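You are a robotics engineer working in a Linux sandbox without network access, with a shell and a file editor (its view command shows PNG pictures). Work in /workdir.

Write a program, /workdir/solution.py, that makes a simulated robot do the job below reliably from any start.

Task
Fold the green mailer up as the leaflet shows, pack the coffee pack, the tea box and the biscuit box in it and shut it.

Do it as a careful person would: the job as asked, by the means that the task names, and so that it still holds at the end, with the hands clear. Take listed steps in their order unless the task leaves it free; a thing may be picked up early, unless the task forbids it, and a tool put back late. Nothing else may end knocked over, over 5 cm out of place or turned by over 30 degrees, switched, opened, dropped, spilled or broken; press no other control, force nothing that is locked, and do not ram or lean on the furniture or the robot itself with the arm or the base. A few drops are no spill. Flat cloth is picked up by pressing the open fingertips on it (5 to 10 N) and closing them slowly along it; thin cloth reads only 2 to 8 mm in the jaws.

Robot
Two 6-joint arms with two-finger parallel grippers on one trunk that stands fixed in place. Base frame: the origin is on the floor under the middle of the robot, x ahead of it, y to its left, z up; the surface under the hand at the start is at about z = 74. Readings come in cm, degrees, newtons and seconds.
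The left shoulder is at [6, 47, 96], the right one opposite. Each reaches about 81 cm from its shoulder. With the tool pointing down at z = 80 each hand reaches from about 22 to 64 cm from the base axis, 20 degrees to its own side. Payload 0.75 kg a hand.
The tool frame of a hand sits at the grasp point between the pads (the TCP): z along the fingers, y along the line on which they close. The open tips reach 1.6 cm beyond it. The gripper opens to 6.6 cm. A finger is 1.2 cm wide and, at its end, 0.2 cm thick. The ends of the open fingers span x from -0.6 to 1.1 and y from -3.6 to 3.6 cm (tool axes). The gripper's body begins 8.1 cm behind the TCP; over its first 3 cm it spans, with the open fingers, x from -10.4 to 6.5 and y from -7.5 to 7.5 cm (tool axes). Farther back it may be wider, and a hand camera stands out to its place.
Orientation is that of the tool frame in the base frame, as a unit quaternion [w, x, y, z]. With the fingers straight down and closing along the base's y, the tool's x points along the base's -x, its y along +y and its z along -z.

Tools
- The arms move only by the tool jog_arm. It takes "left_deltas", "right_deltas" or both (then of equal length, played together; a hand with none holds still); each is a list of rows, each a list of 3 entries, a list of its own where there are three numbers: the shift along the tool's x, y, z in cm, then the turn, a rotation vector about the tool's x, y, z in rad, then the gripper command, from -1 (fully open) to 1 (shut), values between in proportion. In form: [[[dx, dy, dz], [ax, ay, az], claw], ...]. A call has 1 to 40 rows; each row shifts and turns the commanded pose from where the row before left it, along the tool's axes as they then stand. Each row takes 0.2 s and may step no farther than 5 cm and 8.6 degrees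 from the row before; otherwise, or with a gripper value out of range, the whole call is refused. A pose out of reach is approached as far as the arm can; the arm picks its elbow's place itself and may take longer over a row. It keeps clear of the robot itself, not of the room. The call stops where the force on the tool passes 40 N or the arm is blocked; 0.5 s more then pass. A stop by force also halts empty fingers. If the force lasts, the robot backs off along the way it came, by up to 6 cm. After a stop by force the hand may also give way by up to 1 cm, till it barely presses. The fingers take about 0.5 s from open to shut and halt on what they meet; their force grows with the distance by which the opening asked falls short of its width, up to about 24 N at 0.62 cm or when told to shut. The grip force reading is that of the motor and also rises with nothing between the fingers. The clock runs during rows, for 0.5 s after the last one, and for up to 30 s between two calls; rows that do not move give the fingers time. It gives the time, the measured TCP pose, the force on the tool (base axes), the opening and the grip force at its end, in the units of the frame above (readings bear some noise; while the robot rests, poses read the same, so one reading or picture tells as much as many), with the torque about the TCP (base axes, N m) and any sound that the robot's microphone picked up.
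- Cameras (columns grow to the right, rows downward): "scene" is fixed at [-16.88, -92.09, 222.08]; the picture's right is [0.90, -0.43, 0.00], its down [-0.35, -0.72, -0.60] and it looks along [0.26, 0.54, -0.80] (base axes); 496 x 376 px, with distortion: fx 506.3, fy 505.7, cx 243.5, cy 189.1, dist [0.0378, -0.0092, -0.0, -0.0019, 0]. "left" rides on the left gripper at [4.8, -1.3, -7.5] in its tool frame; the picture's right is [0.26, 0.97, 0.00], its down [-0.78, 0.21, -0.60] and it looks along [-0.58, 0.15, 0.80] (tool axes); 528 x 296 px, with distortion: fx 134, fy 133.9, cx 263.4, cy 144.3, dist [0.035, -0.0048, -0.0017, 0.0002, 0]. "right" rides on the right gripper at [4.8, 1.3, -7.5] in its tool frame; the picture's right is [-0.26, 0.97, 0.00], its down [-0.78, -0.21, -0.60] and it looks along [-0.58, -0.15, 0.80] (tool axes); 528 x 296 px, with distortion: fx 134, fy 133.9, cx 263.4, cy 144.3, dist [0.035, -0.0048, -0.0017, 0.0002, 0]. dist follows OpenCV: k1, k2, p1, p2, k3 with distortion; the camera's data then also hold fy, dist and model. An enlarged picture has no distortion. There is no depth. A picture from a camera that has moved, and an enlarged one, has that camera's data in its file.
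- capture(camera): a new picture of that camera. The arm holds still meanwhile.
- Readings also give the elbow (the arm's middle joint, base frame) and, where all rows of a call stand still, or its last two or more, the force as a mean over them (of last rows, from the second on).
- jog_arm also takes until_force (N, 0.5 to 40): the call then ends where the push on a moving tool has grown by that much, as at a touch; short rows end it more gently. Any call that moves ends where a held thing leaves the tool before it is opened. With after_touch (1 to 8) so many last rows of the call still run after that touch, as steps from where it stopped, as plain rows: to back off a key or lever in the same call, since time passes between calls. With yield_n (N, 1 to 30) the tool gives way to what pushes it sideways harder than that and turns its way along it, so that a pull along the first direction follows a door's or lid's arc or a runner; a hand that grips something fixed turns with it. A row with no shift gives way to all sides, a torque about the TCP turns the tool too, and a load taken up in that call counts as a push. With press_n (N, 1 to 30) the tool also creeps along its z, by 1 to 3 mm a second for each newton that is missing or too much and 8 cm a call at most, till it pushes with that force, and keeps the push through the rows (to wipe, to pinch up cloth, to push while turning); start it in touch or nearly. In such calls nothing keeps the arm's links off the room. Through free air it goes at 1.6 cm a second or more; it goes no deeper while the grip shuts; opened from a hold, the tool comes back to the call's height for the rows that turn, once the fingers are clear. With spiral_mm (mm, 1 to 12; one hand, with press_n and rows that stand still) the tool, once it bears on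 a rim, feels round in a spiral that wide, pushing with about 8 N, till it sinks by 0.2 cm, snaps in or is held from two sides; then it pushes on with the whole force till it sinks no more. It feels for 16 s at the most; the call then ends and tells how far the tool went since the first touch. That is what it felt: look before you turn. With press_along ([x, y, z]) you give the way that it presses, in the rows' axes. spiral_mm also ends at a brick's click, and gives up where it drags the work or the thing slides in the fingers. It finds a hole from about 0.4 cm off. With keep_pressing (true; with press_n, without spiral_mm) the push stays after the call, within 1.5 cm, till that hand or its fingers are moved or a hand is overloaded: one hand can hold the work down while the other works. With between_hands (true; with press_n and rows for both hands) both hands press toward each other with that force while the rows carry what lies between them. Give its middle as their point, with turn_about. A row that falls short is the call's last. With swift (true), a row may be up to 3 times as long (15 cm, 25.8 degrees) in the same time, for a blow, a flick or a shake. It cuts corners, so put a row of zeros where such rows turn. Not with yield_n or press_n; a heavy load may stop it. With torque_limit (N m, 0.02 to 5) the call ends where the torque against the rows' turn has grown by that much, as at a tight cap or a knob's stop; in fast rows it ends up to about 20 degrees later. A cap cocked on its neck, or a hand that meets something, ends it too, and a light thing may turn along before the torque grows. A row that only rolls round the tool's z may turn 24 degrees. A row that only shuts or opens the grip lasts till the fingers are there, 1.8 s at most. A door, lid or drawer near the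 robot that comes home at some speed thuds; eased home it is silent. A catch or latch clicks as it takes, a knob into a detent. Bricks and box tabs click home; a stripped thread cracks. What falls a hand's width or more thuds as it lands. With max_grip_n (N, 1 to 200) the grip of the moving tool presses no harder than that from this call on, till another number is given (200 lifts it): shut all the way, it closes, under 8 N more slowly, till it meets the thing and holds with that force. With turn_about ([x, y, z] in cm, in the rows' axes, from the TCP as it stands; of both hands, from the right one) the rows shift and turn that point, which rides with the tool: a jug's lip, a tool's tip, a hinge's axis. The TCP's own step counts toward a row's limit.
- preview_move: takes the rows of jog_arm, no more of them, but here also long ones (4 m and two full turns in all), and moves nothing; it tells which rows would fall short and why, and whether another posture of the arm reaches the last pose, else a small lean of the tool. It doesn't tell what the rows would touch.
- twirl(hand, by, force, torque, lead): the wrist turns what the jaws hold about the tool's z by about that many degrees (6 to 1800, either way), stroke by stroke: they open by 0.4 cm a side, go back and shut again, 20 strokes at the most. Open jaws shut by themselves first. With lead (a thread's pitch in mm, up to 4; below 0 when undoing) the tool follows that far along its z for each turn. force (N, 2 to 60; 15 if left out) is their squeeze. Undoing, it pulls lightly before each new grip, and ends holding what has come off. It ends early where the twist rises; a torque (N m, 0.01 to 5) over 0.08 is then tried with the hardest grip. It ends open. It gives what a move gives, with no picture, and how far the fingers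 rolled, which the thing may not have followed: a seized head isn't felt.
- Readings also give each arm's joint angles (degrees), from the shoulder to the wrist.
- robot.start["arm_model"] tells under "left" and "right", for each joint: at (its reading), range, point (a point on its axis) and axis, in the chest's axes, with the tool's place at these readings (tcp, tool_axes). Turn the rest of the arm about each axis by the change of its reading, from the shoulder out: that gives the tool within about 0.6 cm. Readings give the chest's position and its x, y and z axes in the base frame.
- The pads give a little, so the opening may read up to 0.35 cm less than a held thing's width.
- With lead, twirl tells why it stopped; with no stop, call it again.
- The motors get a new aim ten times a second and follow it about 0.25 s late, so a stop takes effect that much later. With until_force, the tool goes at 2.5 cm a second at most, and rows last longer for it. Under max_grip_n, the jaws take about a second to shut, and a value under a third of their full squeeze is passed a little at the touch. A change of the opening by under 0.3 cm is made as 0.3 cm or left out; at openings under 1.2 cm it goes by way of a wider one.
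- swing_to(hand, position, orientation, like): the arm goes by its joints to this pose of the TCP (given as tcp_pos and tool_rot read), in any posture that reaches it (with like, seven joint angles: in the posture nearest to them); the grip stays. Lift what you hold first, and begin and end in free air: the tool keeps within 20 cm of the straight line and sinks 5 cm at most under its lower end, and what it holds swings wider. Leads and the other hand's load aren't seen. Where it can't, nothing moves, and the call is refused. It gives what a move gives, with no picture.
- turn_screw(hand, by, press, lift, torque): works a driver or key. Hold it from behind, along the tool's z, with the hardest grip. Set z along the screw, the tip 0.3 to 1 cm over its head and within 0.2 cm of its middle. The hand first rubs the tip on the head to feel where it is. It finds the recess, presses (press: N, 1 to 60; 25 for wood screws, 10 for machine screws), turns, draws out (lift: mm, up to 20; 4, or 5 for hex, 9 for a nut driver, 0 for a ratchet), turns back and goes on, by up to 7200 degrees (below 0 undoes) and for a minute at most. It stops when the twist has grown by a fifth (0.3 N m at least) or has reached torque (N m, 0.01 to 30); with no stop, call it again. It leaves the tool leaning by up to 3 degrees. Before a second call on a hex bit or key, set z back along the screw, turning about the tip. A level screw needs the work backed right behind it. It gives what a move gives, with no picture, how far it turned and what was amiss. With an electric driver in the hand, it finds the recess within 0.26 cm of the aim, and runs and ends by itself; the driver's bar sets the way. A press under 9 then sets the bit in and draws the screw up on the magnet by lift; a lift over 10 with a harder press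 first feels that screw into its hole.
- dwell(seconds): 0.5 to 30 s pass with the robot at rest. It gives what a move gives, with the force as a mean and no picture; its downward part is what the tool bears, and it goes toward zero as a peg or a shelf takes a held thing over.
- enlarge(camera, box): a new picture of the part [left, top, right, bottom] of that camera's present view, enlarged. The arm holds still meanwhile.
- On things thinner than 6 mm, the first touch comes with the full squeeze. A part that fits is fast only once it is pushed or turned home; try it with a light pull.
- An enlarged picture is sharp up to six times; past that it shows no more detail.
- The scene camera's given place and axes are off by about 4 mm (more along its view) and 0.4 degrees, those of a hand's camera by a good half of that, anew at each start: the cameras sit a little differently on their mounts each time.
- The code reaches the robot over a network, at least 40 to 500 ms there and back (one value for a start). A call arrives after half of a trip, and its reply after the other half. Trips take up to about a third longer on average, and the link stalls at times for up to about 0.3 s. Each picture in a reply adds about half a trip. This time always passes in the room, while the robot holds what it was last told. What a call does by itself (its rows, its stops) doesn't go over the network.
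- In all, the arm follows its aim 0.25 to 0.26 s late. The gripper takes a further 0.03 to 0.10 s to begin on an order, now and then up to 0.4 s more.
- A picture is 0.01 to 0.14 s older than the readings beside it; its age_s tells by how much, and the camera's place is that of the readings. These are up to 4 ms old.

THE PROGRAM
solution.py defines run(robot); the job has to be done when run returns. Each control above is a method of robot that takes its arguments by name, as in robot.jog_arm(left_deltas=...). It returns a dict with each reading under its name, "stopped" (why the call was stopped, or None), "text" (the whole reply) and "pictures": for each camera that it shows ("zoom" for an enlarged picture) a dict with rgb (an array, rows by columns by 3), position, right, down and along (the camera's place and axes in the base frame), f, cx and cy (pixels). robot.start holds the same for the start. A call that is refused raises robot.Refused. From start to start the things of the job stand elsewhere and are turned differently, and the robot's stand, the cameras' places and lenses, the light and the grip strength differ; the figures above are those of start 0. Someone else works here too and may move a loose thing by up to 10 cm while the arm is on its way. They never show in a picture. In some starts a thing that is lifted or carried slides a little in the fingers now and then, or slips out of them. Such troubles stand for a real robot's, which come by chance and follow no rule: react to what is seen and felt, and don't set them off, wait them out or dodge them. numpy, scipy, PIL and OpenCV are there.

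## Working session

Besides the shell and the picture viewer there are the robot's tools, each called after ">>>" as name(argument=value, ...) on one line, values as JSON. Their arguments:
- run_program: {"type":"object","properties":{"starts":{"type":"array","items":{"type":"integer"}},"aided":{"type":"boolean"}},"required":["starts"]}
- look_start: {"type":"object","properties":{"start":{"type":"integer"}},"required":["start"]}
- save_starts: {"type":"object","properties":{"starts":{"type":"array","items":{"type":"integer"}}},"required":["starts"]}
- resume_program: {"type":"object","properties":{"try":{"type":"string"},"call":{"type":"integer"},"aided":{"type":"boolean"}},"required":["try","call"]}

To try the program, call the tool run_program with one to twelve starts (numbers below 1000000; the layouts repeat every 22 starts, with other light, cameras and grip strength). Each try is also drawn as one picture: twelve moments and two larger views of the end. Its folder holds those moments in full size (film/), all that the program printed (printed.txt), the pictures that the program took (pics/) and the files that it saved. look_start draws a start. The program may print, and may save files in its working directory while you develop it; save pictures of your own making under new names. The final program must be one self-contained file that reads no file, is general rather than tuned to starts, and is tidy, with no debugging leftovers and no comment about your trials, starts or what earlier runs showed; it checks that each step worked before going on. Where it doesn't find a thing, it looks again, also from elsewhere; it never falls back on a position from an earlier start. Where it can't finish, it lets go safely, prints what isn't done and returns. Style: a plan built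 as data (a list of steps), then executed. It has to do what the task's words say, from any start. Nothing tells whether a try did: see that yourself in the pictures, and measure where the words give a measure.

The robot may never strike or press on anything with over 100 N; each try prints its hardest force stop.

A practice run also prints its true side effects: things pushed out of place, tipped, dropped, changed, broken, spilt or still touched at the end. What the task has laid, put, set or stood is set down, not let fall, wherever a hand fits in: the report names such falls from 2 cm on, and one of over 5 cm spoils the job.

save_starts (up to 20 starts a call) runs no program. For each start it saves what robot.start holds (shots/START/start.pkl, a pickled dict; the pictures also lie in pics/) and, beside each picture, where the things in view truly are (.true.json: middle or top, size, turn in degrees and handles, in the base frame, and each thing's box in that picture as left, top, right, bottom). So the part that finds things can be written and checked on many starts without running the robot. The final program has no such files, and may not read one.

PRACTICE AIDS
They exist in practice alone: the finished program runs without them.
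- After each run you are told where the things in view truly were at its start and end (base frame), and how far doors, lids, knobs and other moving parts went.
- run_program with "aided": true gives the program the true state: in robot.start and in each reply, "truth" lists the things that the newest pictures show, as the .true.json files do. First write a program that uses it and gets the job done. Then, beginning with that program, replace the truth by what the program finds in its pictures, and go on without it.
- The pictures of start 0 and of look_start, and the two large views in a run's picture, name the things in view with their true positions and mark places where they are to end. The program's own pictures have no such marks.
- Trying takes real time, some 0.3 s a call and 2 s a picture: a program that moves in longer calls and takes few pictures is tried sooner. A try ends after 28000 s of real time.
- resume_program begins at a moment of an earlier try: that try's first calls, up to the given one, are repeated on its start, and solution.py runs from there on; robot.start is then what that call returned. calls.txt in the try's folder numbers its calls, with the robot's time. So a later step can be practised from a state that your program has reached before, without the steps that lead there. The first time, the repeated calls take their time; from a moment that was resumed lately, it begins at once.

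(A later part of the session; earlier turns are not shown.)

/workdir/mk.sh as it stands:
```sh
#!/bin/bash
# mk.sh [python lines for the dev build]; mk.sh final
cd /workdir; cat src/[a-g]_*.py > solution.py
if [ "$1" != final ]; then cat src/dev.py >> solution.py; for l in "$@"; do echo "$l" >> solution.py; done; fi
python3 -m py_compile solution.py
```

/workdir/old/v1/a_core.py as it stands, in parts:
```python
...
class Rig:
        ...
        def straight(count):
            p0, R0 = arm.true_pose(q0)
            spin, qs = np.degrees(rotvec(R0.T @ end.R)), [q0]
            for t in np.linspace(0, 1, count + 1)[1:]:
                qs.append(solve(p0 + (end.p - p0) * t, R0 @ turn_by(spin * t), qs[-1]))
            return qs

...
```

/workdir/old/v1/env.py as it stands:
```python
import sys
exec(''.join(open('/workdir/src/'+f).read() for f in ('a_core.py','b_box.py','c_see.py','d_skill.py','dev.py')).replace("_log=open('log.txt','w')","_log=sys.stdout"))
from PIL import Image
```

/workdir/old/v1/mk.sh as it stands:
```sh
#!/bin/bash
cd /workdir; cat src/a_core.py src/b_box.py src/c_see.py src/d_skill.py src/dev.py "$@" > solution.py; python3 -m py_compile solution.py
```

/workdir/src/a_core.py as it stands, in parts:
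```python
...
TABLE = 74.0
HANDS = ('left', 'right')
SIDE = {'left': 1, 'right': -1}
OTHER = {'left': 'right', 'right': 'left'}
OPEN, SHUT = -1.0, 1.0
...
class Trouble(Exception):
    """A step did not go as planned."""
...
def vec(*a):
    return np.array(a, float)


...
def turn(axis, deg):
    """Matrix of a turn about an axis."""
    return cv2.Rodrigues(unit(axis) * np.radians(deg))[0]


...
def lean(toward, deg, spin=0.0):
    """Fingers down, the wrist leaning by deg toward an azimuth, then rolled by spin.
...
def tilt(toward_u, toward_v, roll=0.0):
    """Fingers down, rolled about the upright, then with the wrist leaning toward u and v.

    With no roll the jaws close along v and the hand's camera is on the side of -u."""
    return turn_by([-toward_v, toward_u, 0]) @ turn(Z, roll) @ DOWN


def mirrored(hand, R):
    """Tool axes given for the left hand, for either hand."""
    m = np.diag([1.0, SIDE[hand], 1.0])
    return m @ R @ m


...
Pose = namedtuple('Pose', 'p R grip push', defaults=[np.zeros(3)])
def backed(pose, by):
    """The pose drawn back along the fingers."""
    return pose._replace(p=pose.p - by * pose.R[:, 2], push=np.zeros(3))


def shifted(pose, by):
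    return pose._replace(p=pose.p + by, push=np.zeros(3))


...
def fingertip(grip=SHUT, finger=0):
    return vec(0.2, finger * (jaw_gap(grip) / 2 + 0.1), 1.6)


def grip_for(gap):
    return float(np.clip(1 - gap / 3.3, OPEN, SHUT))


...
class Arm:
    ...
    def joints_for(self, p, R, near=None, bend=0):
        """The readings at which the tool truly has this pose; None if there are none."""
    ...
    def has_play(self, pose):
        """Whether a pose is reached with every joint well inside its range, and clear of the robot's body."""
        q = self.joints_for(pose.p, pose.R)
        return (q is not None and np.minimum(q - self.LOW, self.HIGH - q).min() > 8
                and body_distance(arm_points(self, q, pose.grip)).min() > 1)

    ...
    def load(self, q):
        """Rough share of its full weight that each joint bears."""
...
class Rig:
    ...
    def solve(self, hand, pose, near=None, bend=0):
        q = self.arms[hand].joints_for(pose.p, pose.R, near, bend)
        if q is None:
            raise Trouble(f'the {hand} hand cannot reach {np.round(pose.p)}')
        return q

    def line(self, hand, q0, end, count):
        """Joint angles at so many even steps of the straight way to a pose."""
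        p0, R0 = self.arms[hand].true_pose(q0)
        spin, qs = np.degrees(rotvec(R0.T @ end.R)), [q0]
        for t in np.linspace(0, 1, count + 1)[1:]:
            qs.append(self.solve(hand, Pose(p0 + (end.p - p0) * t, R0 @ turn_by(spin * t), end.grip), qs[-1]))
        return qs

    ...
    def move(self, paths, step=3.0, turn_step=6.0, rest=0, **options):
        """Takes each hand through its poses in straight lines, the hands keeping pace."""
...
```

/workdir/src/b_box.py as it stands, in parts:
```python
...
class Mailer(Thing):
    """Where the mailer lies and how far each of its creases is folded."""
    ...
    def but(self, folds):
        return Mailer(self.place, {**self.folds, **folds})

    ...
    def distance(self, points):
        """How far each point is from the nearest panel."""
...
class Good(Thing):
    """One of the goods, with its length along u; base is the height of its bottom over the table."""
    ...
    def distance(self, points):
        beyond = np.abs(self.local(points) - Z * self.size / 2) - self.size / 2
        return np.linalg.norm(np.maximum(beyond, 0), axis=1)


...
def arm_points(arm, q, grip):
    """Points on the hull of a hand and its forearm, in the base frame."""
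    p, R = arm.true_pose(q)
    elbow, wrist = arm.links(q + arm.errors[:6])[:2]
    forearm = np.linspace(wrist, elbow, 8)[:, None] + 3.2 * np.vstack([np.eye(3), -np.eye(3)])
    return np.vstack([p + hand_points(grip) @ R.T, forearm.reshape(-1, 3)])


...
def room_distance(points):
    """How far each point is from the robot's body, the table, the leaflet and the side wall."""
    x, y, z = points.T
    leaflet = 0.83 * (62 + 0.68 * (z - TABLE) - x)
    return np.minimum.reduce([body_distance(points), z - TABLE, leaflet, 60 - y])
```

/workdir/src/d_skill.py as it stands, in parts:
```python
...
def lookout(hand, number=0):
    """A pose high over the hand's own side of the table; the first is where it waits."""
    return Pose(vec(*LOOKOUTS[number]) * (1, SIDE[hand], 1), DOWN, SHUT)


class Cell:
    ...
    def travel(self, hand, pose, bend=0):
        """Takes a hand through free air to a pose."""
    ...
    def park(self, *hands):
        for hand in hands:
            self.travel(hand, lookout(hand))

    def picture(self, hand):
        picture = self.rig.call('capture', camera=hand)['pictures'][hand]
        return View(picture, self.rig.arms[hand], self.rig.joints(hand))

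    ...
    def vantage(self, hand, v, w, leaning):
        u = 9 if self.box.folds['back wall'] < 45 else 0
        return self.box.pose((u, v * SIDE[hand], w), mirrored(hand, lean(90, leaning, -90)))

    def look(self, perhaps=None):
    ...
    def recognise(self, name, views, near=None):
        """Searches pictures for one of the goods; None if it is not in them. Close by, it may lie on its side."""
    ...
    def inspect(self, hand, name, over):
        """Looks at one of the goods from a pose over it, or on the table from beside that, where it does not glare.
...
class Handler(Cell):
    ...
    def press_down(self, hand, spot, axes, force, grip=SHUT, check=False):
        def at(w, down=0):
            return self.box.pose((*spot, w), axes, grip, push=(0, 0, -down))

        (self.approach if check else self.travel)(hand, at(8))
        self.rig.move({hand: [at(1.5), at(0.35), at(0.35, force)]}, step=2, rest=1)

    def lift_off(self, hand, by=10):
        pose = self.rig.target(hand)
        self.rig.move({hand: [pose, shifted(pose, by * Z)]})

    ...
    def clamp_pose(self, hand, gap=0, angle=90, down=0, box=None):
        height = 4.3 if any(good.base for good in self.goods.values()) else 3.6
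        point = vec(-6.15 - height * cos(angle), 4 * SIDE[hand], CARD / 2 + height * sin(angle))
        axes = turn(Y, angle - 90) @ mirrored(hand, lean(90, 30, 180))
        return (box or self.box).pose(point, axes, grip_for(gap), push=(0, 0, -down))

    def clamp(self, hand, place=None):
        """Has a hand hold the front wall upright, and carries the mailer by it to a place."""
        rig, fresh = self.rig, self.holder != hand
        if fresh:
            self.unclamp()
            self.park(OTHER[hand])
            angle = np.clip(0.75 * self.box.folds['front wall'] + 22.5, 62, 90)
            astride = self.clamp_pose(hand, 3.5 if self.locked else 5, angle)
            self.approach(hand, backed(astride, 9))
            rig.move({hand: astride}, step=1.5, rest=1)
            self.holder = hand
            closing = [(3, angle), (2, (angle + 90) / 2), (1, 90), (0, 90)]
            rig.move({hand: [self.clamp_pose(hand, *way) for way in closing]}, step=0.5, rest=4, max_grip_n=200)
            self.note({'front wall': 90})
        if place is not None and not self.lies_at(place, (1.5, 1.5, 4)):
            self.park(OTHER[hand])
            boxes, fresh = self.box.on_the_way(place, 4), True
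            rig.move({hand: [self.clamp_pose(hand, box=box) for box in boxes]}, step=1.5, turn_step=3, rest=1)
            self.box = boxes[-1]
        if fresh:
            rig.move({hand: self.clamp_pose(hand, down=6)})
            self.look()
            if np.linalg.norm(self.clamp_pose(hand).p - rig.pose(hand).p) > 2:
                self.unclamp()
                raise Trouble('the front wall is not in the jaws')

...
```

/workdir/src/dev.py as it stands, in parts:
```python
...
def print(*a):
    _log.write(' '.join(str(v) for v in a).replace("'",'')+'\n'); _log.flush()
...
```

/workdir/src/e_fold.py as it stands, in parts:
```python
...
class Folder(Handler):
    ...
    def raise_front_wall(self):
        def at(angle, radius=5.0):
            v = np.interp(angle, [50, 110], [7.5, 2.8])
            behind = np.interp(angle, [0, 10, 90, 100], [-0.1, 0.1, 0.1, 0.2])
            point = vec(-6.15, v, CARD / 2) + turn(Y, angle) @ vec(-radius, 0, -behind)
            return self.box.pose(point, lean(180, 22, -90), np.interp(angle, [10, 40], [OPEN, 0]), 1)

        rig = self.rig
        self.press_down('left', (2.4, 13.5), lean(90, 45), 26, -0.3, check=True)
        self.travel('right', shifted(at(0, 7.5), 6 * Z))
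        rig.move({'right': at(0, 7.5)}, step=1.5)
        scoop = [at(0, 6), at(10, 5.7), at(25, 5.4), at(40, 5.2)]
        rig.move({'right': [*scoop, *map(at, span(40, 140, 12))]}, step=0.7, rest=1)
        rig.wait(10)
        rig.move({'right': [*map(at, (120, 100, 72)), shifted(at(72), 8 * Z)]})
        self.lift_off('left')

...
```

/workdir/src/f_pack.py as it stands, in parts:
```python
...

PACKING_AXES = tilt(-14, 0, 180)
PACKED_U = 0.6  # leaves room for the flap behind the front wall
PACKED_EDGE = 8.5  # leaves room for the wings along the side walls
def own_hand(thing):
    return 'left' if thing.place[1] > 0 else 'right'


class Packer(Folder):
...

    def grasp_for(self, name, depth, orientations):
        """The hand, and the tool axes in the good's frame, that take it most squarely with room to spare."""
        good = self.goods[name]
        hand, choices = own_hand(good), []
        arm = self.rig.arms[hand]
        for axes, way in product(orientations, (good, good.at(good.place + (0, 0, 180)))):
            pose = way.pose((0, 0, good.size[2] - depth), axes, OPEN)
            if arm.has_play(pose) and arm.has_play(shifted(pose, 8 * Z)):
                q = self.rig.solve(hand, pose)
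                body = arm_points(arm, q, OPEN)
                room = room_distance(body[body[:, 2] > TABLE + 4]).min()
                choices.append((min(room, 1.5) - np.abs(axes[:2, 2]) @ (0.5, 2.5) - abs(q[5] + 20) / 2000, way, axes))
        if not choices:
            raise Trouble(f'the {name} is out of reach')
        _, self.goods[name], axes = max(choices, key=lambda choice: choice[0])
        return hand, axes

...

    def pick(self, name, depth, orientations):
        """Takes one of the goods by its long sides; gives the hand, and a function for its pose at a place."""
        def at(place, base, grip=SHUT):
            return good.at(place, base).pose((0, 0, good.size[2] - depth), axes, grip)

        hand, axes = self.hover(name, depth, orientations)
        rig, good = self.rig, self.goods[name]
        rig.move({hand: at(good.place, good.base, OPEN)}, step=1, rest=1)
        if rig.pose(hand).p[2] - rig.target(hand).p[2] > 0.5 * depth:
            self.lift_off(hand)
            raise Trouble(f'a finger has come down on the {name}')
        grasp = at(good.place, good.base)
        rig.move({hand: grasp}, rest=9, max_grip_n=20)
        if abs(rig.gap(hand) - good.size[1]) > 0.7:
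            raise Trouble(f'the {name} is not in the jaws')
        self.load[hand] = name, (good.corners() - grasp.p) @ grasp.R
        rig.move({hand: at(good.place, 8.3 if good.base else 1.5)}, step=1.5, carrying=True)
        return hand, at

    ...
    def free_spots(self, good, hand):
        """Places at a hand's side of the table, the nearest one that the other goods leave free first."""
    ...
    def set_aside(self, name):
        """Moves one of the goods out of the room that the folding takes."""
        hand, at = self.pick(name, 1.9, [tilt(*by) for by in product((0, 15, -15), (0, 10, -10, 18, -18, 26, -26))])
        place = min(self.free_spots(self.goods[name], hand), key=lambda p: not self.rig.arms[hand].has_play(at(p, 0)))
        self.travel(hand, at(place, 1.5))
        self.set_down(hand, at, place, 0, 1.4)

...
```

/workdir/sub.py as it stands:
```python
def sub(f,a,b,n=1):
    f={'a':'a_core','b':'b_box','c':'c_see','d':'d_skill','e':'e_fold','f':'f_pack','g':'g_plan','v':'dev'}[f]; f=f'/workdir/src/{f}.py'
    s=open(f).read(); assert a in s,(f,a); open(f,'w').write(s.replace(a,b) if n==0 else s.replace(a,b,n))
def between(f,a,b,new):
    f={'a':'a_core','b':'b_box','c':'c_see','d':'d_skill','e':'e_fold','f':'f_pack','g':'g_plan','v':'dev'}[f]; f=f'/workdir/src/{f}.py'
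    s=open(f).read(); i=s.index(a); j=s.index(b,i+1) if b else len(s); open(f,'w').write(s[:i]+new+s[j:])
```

```bash
cd /workdir && cat > x6.py <<'E'
exec(open('/workdir/env.py').read())
job=load('/workdir/runs/082_start31/state_242.pkl')[0]; rig=job.rig; print(rig.arms['left'].errors[:6])
def chain(hand,place,fw):
    job.box=Mailer(place,{'front wall':fw,'back wall':90}); angle=np.clip(0.75*fw+22.5,62,90); a=job.clamp_pose(hand,5,angle)
    P=[backed(a,9),a]+[job.clamp_pose(hand,*w) for w in [(3,angle),(2,(angle+90)/2),(1,90),(0,90)]]
    q=rig.arms[hand].joints_for(P[0].p,P[0].R); Q=[q]
    if q is None: return None
    try:
        for p in P[1:]: Q+=rig.line(hand,Q[-1],p,6)[1:]
    except Trouble: return np.array(Q),0
    return np.array(Q),1
for h in HANDS:
  for pl,fw in (((47.3,-3,13.2),59),((43.5,-2,1),77),((43.5,-2,1),59)):
    Q,ok=chain(h,pl,fw); print(h,pl,fw,ok,Q[0].round(),Q[6].round(),Q[-1].round())
for h in HANDS:
  for fw in (59,77):
    print(h,fw)
    for x in (42,46,50,54): print(x,''.join({None:' ',0:'x',1:'.'}[(lambda r:r and r[1])(chain(h,(x,-2,y),fw))] for y in range(-30,31,3)))
E
python3 x6.py
```

```text
[-0.48  0.63 -0.44  1.3   0.25  1.5 ]
left (47.3, -3, 13.2) 59 0 [  62.   23.  108.  -40.   17. -169.] [  60.   39.   95.  -45.   14. -165.] [  60.   39.   95.  -45.   14. -165.]
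left (43.5, -2, 1) 77 1 [ 49.  19. 108.  28.  26. 112.] [ 52.  35.  99.  34.  19. 108.] [ 48.  38.  92.  37.  32. 107.]
left (43.5, -2, 1) 59 1 [ 58.  16. 119. -12.   8. 150.] [ 58.  33. 107. -25.   3. 163.] [ 48.  38.  92.  37.  32. 107.]
right (47.3, -3, 13.2) 59 1 [ 37.  16. 119.  58.  22.  55.] [ 41.  32. 109.  74.  17.  42.] [36. 41. 87. 38. 47. 86.]
right (43.5, -2, 1) 77 1 [ 44.  16. 115.  36.  27.  99.] [ 47.  31. 107.  46.  20.  91.] [ 44.  35. 100.  43.  33.  97.]
right (43.5, -2, 1) 59 1 [ 52.  12. 126.  32.   6. 102.] [ 53.  30. 115. 121.   3.  13.] [ 44.  35. 100.  43.  33.  97.]
left 59
42 ..........x xxxxxxxxx
46 ............x xxxxxxx
50 ..............  xxxxx
54 x..............  xxxx
left 77
42 ................. xxx
46 ..................  x
50 ...................  
54 x................... 
right 59
42 xxxxxxxxx ...........
46 xxxxxxx x............
50 xxxxxx ..............
54 xxxx x...............
right 77
42 xx  .................
46 x  ..................
50   ...................
54 .....................
```

```bash
cd /workdir && python3 - <<'E'
from sub import *
between('f','    def grasp_for(self','    def pick(self','''    def room_at(self, hand, pose):
        """How much room a hand has at a pose low over the table, counted up to what is enough."""
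        arm = self.rig.arms[hand]
        if not (arm.has_play(pose) and arm.has_play(shifted(pose, 8 * Z))):
            return -np.inf
        body = arm_points(arm, self.rig.solve(hand, pose), pose.grip)
        return min(room_distance(body[body[:, 2] > TABLE + 4]).min(), 1.5)

    def grasp_for(self, name, depth, orientations):
        """The tool axes, in the good's frame, that take it most squarely; None if the hand has no room there."""
        good = self.goods[name]
        hand, choices = own_hand(good), []
        for axes, way in product(orientations, (good, good.at(good.place + (0, 0, 180)))):
            pose = way.pose((0, 0, good.size[2] - depth), axes, OPEN)
            if (room := self.room_at(hand, pose)) > 1:
                roll = self.rig.solve(hand, pose)[5]
                choices.append((room - np.abs(axes[:2, 2]) @ (0.5, 2.5) - abs(roll + 20) / 2000, way, axes))
        _, self.goods[name], axes = max(choices, key=lambda choice: choice[0], default=(0, good, None))
        return axes

    def drag(self, name):
        """Draws one of the goods to a free spot, with a fingertip on its top."""
        def at(place, axes, over=0, down=0):
            return Pose(vec(*place[:2], TABLE + good.size[2] + over) - axes @ fingertip(), axes, SHUT, -down * Z)

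        good = self.goods[name]
        if good.base:
            raise Trouble(f'the {name} is out of reach')
        hand = own_hand(good)
        start, end = good.place, np.r_[self.free_spots(good, hand)[0][:2], good.place[2]]
        axes = max(DRAGGING_AXES, key=lambda axes: min(self.room_at(hand, at(place, axes)) for place in (start, end)))
        self.travel(hand, at(start, axes, 6))
        self.rig.move({hand: [at(start, axes, 1), at(start, axes), at(start, axes, down=5)]}, step=1.5, rest=1)
        self.rig.move({hand: at(end, axes, down=5)}, step=0.7, rest=1)
        self.lift_off(hand, 6)
        self.goods[name] = good.at(end)

    def hover(self, name, depth, orientations):
        """Brings an open hand over one of the goods, and follows it if it is moved; gives the hand and its axes."""
        def over(height):
            return self.goods[name].pose((0, 0, self.goods[name].size[2] - depth + height), axes, OPEN)

        earlier = np.inf
        for _ in range(5):
            hand, axes = own_hand(self.goods[name]), self.grasp_for(name, depth, orientations)
            self.park(OTHER[hand])
            if axes is None:
                self.drag(name)
            elif self.inspect(hand, name, over(9)) and (axes := self.grasp_for(name, depth, orientations)) is not None:
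                good = self.goods[name]
                self.travel(hand, over(8 if good.base else 5))
                latest = self.recognise(name, [self.picture(hand)], good.place) or good
                if np.linalg.norm(latest.origin - good.origin) < 2 or np.linalg.norm(earlier - good.origin) < 1:
                    return hand, axes
                self.goods[name], earlier = latest, good.origin
        raise Trouble(f'the hand cannot get over the {name}')

''')
sub('f',"PACKING_AXES = tilt(-14, 0, 180)\n","""PICKING_AXES = [tilt(*by) for by in product((0, 15, -15), (0, 10, -10))]
DRAGGING_AXES = [tilt(*by) for by in product((0, 15, -15, 30, -30), (0, 15, -15), (0, 180, 90, -90))]
PACKING_AXES = tilt(-14, 0, 180)
""")
sub('f',"self.pick(name, 1.9, [tilt(*by) for by in product((0, 15, -15), (0, 10, -10, 18, -18, 26, -26))])","self.pick(name, 1.9, PICKING_AXES)")
sub('d','''        return self.box.pose((u, v * SIDE[hand], w), mirrored(hand, lean(90, leaning, -90)))
''','''        pose = self.box.pose((u, v * SIDE[hand], w), mirrored(hand, lean(90, leaning, -90)))
        return lookout(hand, 2) if self.rig.arms[hand].joints_for(pose.p, pose.R) is None else pose
''')
sub('d',"axes = turn(Y, angle - 90) @ mirrored(hand, lean(90, 30, 180))","axes = turn(Y, max(angle, 80) - 90) @ mirrored(hand, lean(90, 30, 180))")
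sub('d','''    def clamp(self, hand, place=None):
        """Has a hand hold the front wall upright, and carries the mailer by it to a place."""
        rig, fresh = self.rig, self.holder != hand
        if fresh:
''','''    def clamp(self, hand, place=None):
        """Has a hand hold the front wall upright, and carries the mailer by it to a place.

        If the mailer is turned too far for that hand's wrist, the other hand first sets it straight."""
        rig, fresh = self.rig, self.holder != hand
        if fresh:
            if SIDE[hand] * self.box.place[2] > 17:
                self.clamp(OTHER[hand], (42, -2, 0))
''')
sub('e',"self.press_down('left', (2.4, 13.5), lean(90, 45), 26, -0.3, check=True)","self.press_down('left', (2.9, 13.5), lean(90, 45), 28, grip_for(5.4), check=True)")
E
cat >> x6.py <<'E'
job=load('/workdir/runs/082_start31/state_224.pkl')[0]
for u,g in ((2.4,-.3),(2.9,grip_for(5.4))):
    for fw in (14,90,140):
        b=job.box.but({'front wall':fw}); P=arm_points(job.rig.arms['left'],job.rig.solve('left',b.pose((u,13.5,.35),lean(90,45),g)),g); P=P[P[:,2]>TABLE+2.5]
        print(u,fw,b.distance(P).min().round(2),end='; ')
E
python3 x6.py | tail -21; cat > x7.py <<'E'
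exec(open('/workdir/env.py').read())
job=load('/workdir/runs/082_start18/state_084.pkl')[0]; n='coffee pack'
for name,O,dep in (('pick',PICKING_AXES,1.9),('pack',[PACKING_AXES],2.1)):
  print(name)
  for x in (18,20,22,24,26,28,32,44,48,52,56,60):
    o=''
    for y in (22,30,38,46,54):
        for yaw in (0,45,90,135):
            job.goods[n]=g=Good(n,(x,y,yaw)); 
            if job.grasp_for(n,dep,O) is not None: o+='.'; continue
            end=job.free_spots(g,'left')[0]
            r=max(min(job.room_at('left',Pose(vec(*p[:2],TABLE+3.2)-a@fingertip(),a,SHUT)) for p in (g.place,end)) for a in DRAGGING_AXES)
            o+='d' if r>1 else 'x'
        o+=' '
    print(x,o)
E
python3 x7.py
```

```text
left 59
42 ................  xxx
46 .................x xx
50 ...................  
54 x................... 
left 77
42 ................. xxx
46 ..................  x
50 ...................  
54 x................... 
right 59
42 xxx .................
46 x  ..................
50   ...................
54  ....................
right 77
42 xx  .................
46 x  ..................
50   ...................
54 .....................
2.4 14 1.54; 2.4 90 1.54; 2.4 140 1.08; 2.9 14 1.04; 2.9 90 1.04; 2.9 140 1.03; pick
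18 xxxx xxxx xxxx xxxx xxxx 
20 .ddd .ddd .ddd dddd dddd 
22 ..d. ..d. ..d. ..d. dddd 
24 .... .... .... .... dd.. 
26 .... .... .... .... dd.. 
28 .... .... .... .... dd.. 
32 .... .... .... .... d... 
44 .... .... .... .... d... 
48 .... .... .... .... d... 
52 .... .... .... .... d... 
56 .... .... .... .... d... 
60 ..d. ..d. ..d. ..d. d.dd 
pack
18 xxxx xxxx xxxx xxxx xxxx 
20 .ddd .ddd .ddd dddd dddd 
22 .ddd .ddd .ddd .ddd dddd 
24 ..d. ..d. ..d. ..d. ddd. 
26 .... .... .... .... dd.. 
28 .... .... .... .... dd.. 
32 .... .... .... .... d... 
44 .... .... .... .... d... 
48 .... .... .... .... d... 
52 .... .... .... .... d... 
56 .... .... d... d... d..d 
60 .dd. ..d. d.d. d.d. d.dd 
```

```bash
cd /workdir && for r in runs/080_* runs/081_* runs/082_*; do echo "${r:5} $(awk '/^\[/{on=($0~/lift the right/); if(on) printf "%s ",$1} on&&/look #/{match($0,/\[[^]]*\]/); printf "%s ", substr($0,RSTART,RLENGTH); if(match($0,/RW=[-0-9\/]*/)) printf "%s ",substr($0,RSTART,RLENGTH)} on&&/off #/{match($0,/#[0-9]* [lr] tip/); a=substr($0,RSTART,RLENGTH-4); match($0,/F \[[^]]*\]/); printf "%s%s ",a, substr($0,RSTART+2,RLENGTH-2)}' $r/log.txt | sed 's/  */ /g')"; done; ./mk.sh "TRIES=4"
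```

```text
080_start2 [124] #135 r[-4. -2. -2.] [31.3 -0.5 -1.9] RW=16 
080_start3 [123] [31.2 -0.6 -1.7] RW=20 
080_start4 [142] #153 r[-1. -1. -4.] [31.3 -0.4 -1.8] RW=4 [164] #174 r[ 3. -1. -4.] #175 r[-3. -2. -6.] [31.4 -0.4 -1.3] RW=25 
080_start6 [120] #131 r[-2. -1. -1.] [31.4 -0.7 -1.2] RW=17 
080_start7 [101] #112 r[ 0. -0. -5.] [30.6 0.2 -4.4] [123] #134 r[-0. -3. -5.] [30.6 0.4 -4.1] RW=24 
080_start8 [139] [31.7 -0.8 -1.8] RW=21 
081_start10 [117] [31.6 -1.7 0.5] RW=21 
081_start11 [119] #129 r[-1. 0. -4.] #130 r[-0. -1. -4.] [31. -0.2 -2. ] [141] #151 r[-0. -3. -4.] #152 r[-2. -3. -4.] [31. -0.2 -1.3] RW=26 
081_start12 [111] #122 r[-1. -0. -2.] [31.1 -0.2 -2.7] RW=17 
081_start13 [175] [30.7 -0.5 -0.9] RW=20 
081_start14 [122] [31.3 -0.2 -2.9] RW=18 
081_start15 [141] #152 r[-2. -2. -3.] [31. -0.2 -2.5] RW=17 
081_start16 [103] #112 r[ 0. -0. -4.] #113 r[ 1. 0. -4.] #114 r[-2. -1. -3.] [31.1 -0.3 -3.7] [125] [31.2 -0.4 -3.4] RW=20 
081_start9 [104] #115 r[-2. -2. -3.] [30.8 -0.2 -2.9] RW=17 
082_start17 [102] #112 r[ 0. -0. -5.] #113 r[-9. -6. 1.] [32.2 -0.5 2. ] [124] #135 r[-2. -2. 1.] [32.4 -0.6 2.7] [146] #157 r[-9. -8. 1.] [32.4 -0.5 3. ] RW=29/26 
082_start18 
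082_start19 [101] #112 r[-2. -1. -3.] [31.2 -0.5 -2.9] RW=5 [123] #134 r[-1. -2. -5.] [31.3 -0.5 -2.4] RW=23 
082_start22 [128] #139 r[-3. -3. -4.] [31.1 -0.3 -3.1] [150] #160 r[ 4. -2. -3.] #161 r[-1. -5. -5.] [31.2 -0.4 -2.5] RW=23 
082_start23 [100] [31.6 -2.1 0.4] RW=20 
082_start27 [133] #144 r[-2. -1. -3.] [31.2 -1. -2.3] [155] [31.2 -0.9 -2.3] RW=19 
082_start31 [111] #122 r[-2. -2. -3.] [30.9 -0.4 -3.2] [133] #144 r[ 0. -2. -4.] [31. -0.4 -3. ] RW=23 
082_start9 [105] [30.9 -0.2 -3.7] RW=20 
```

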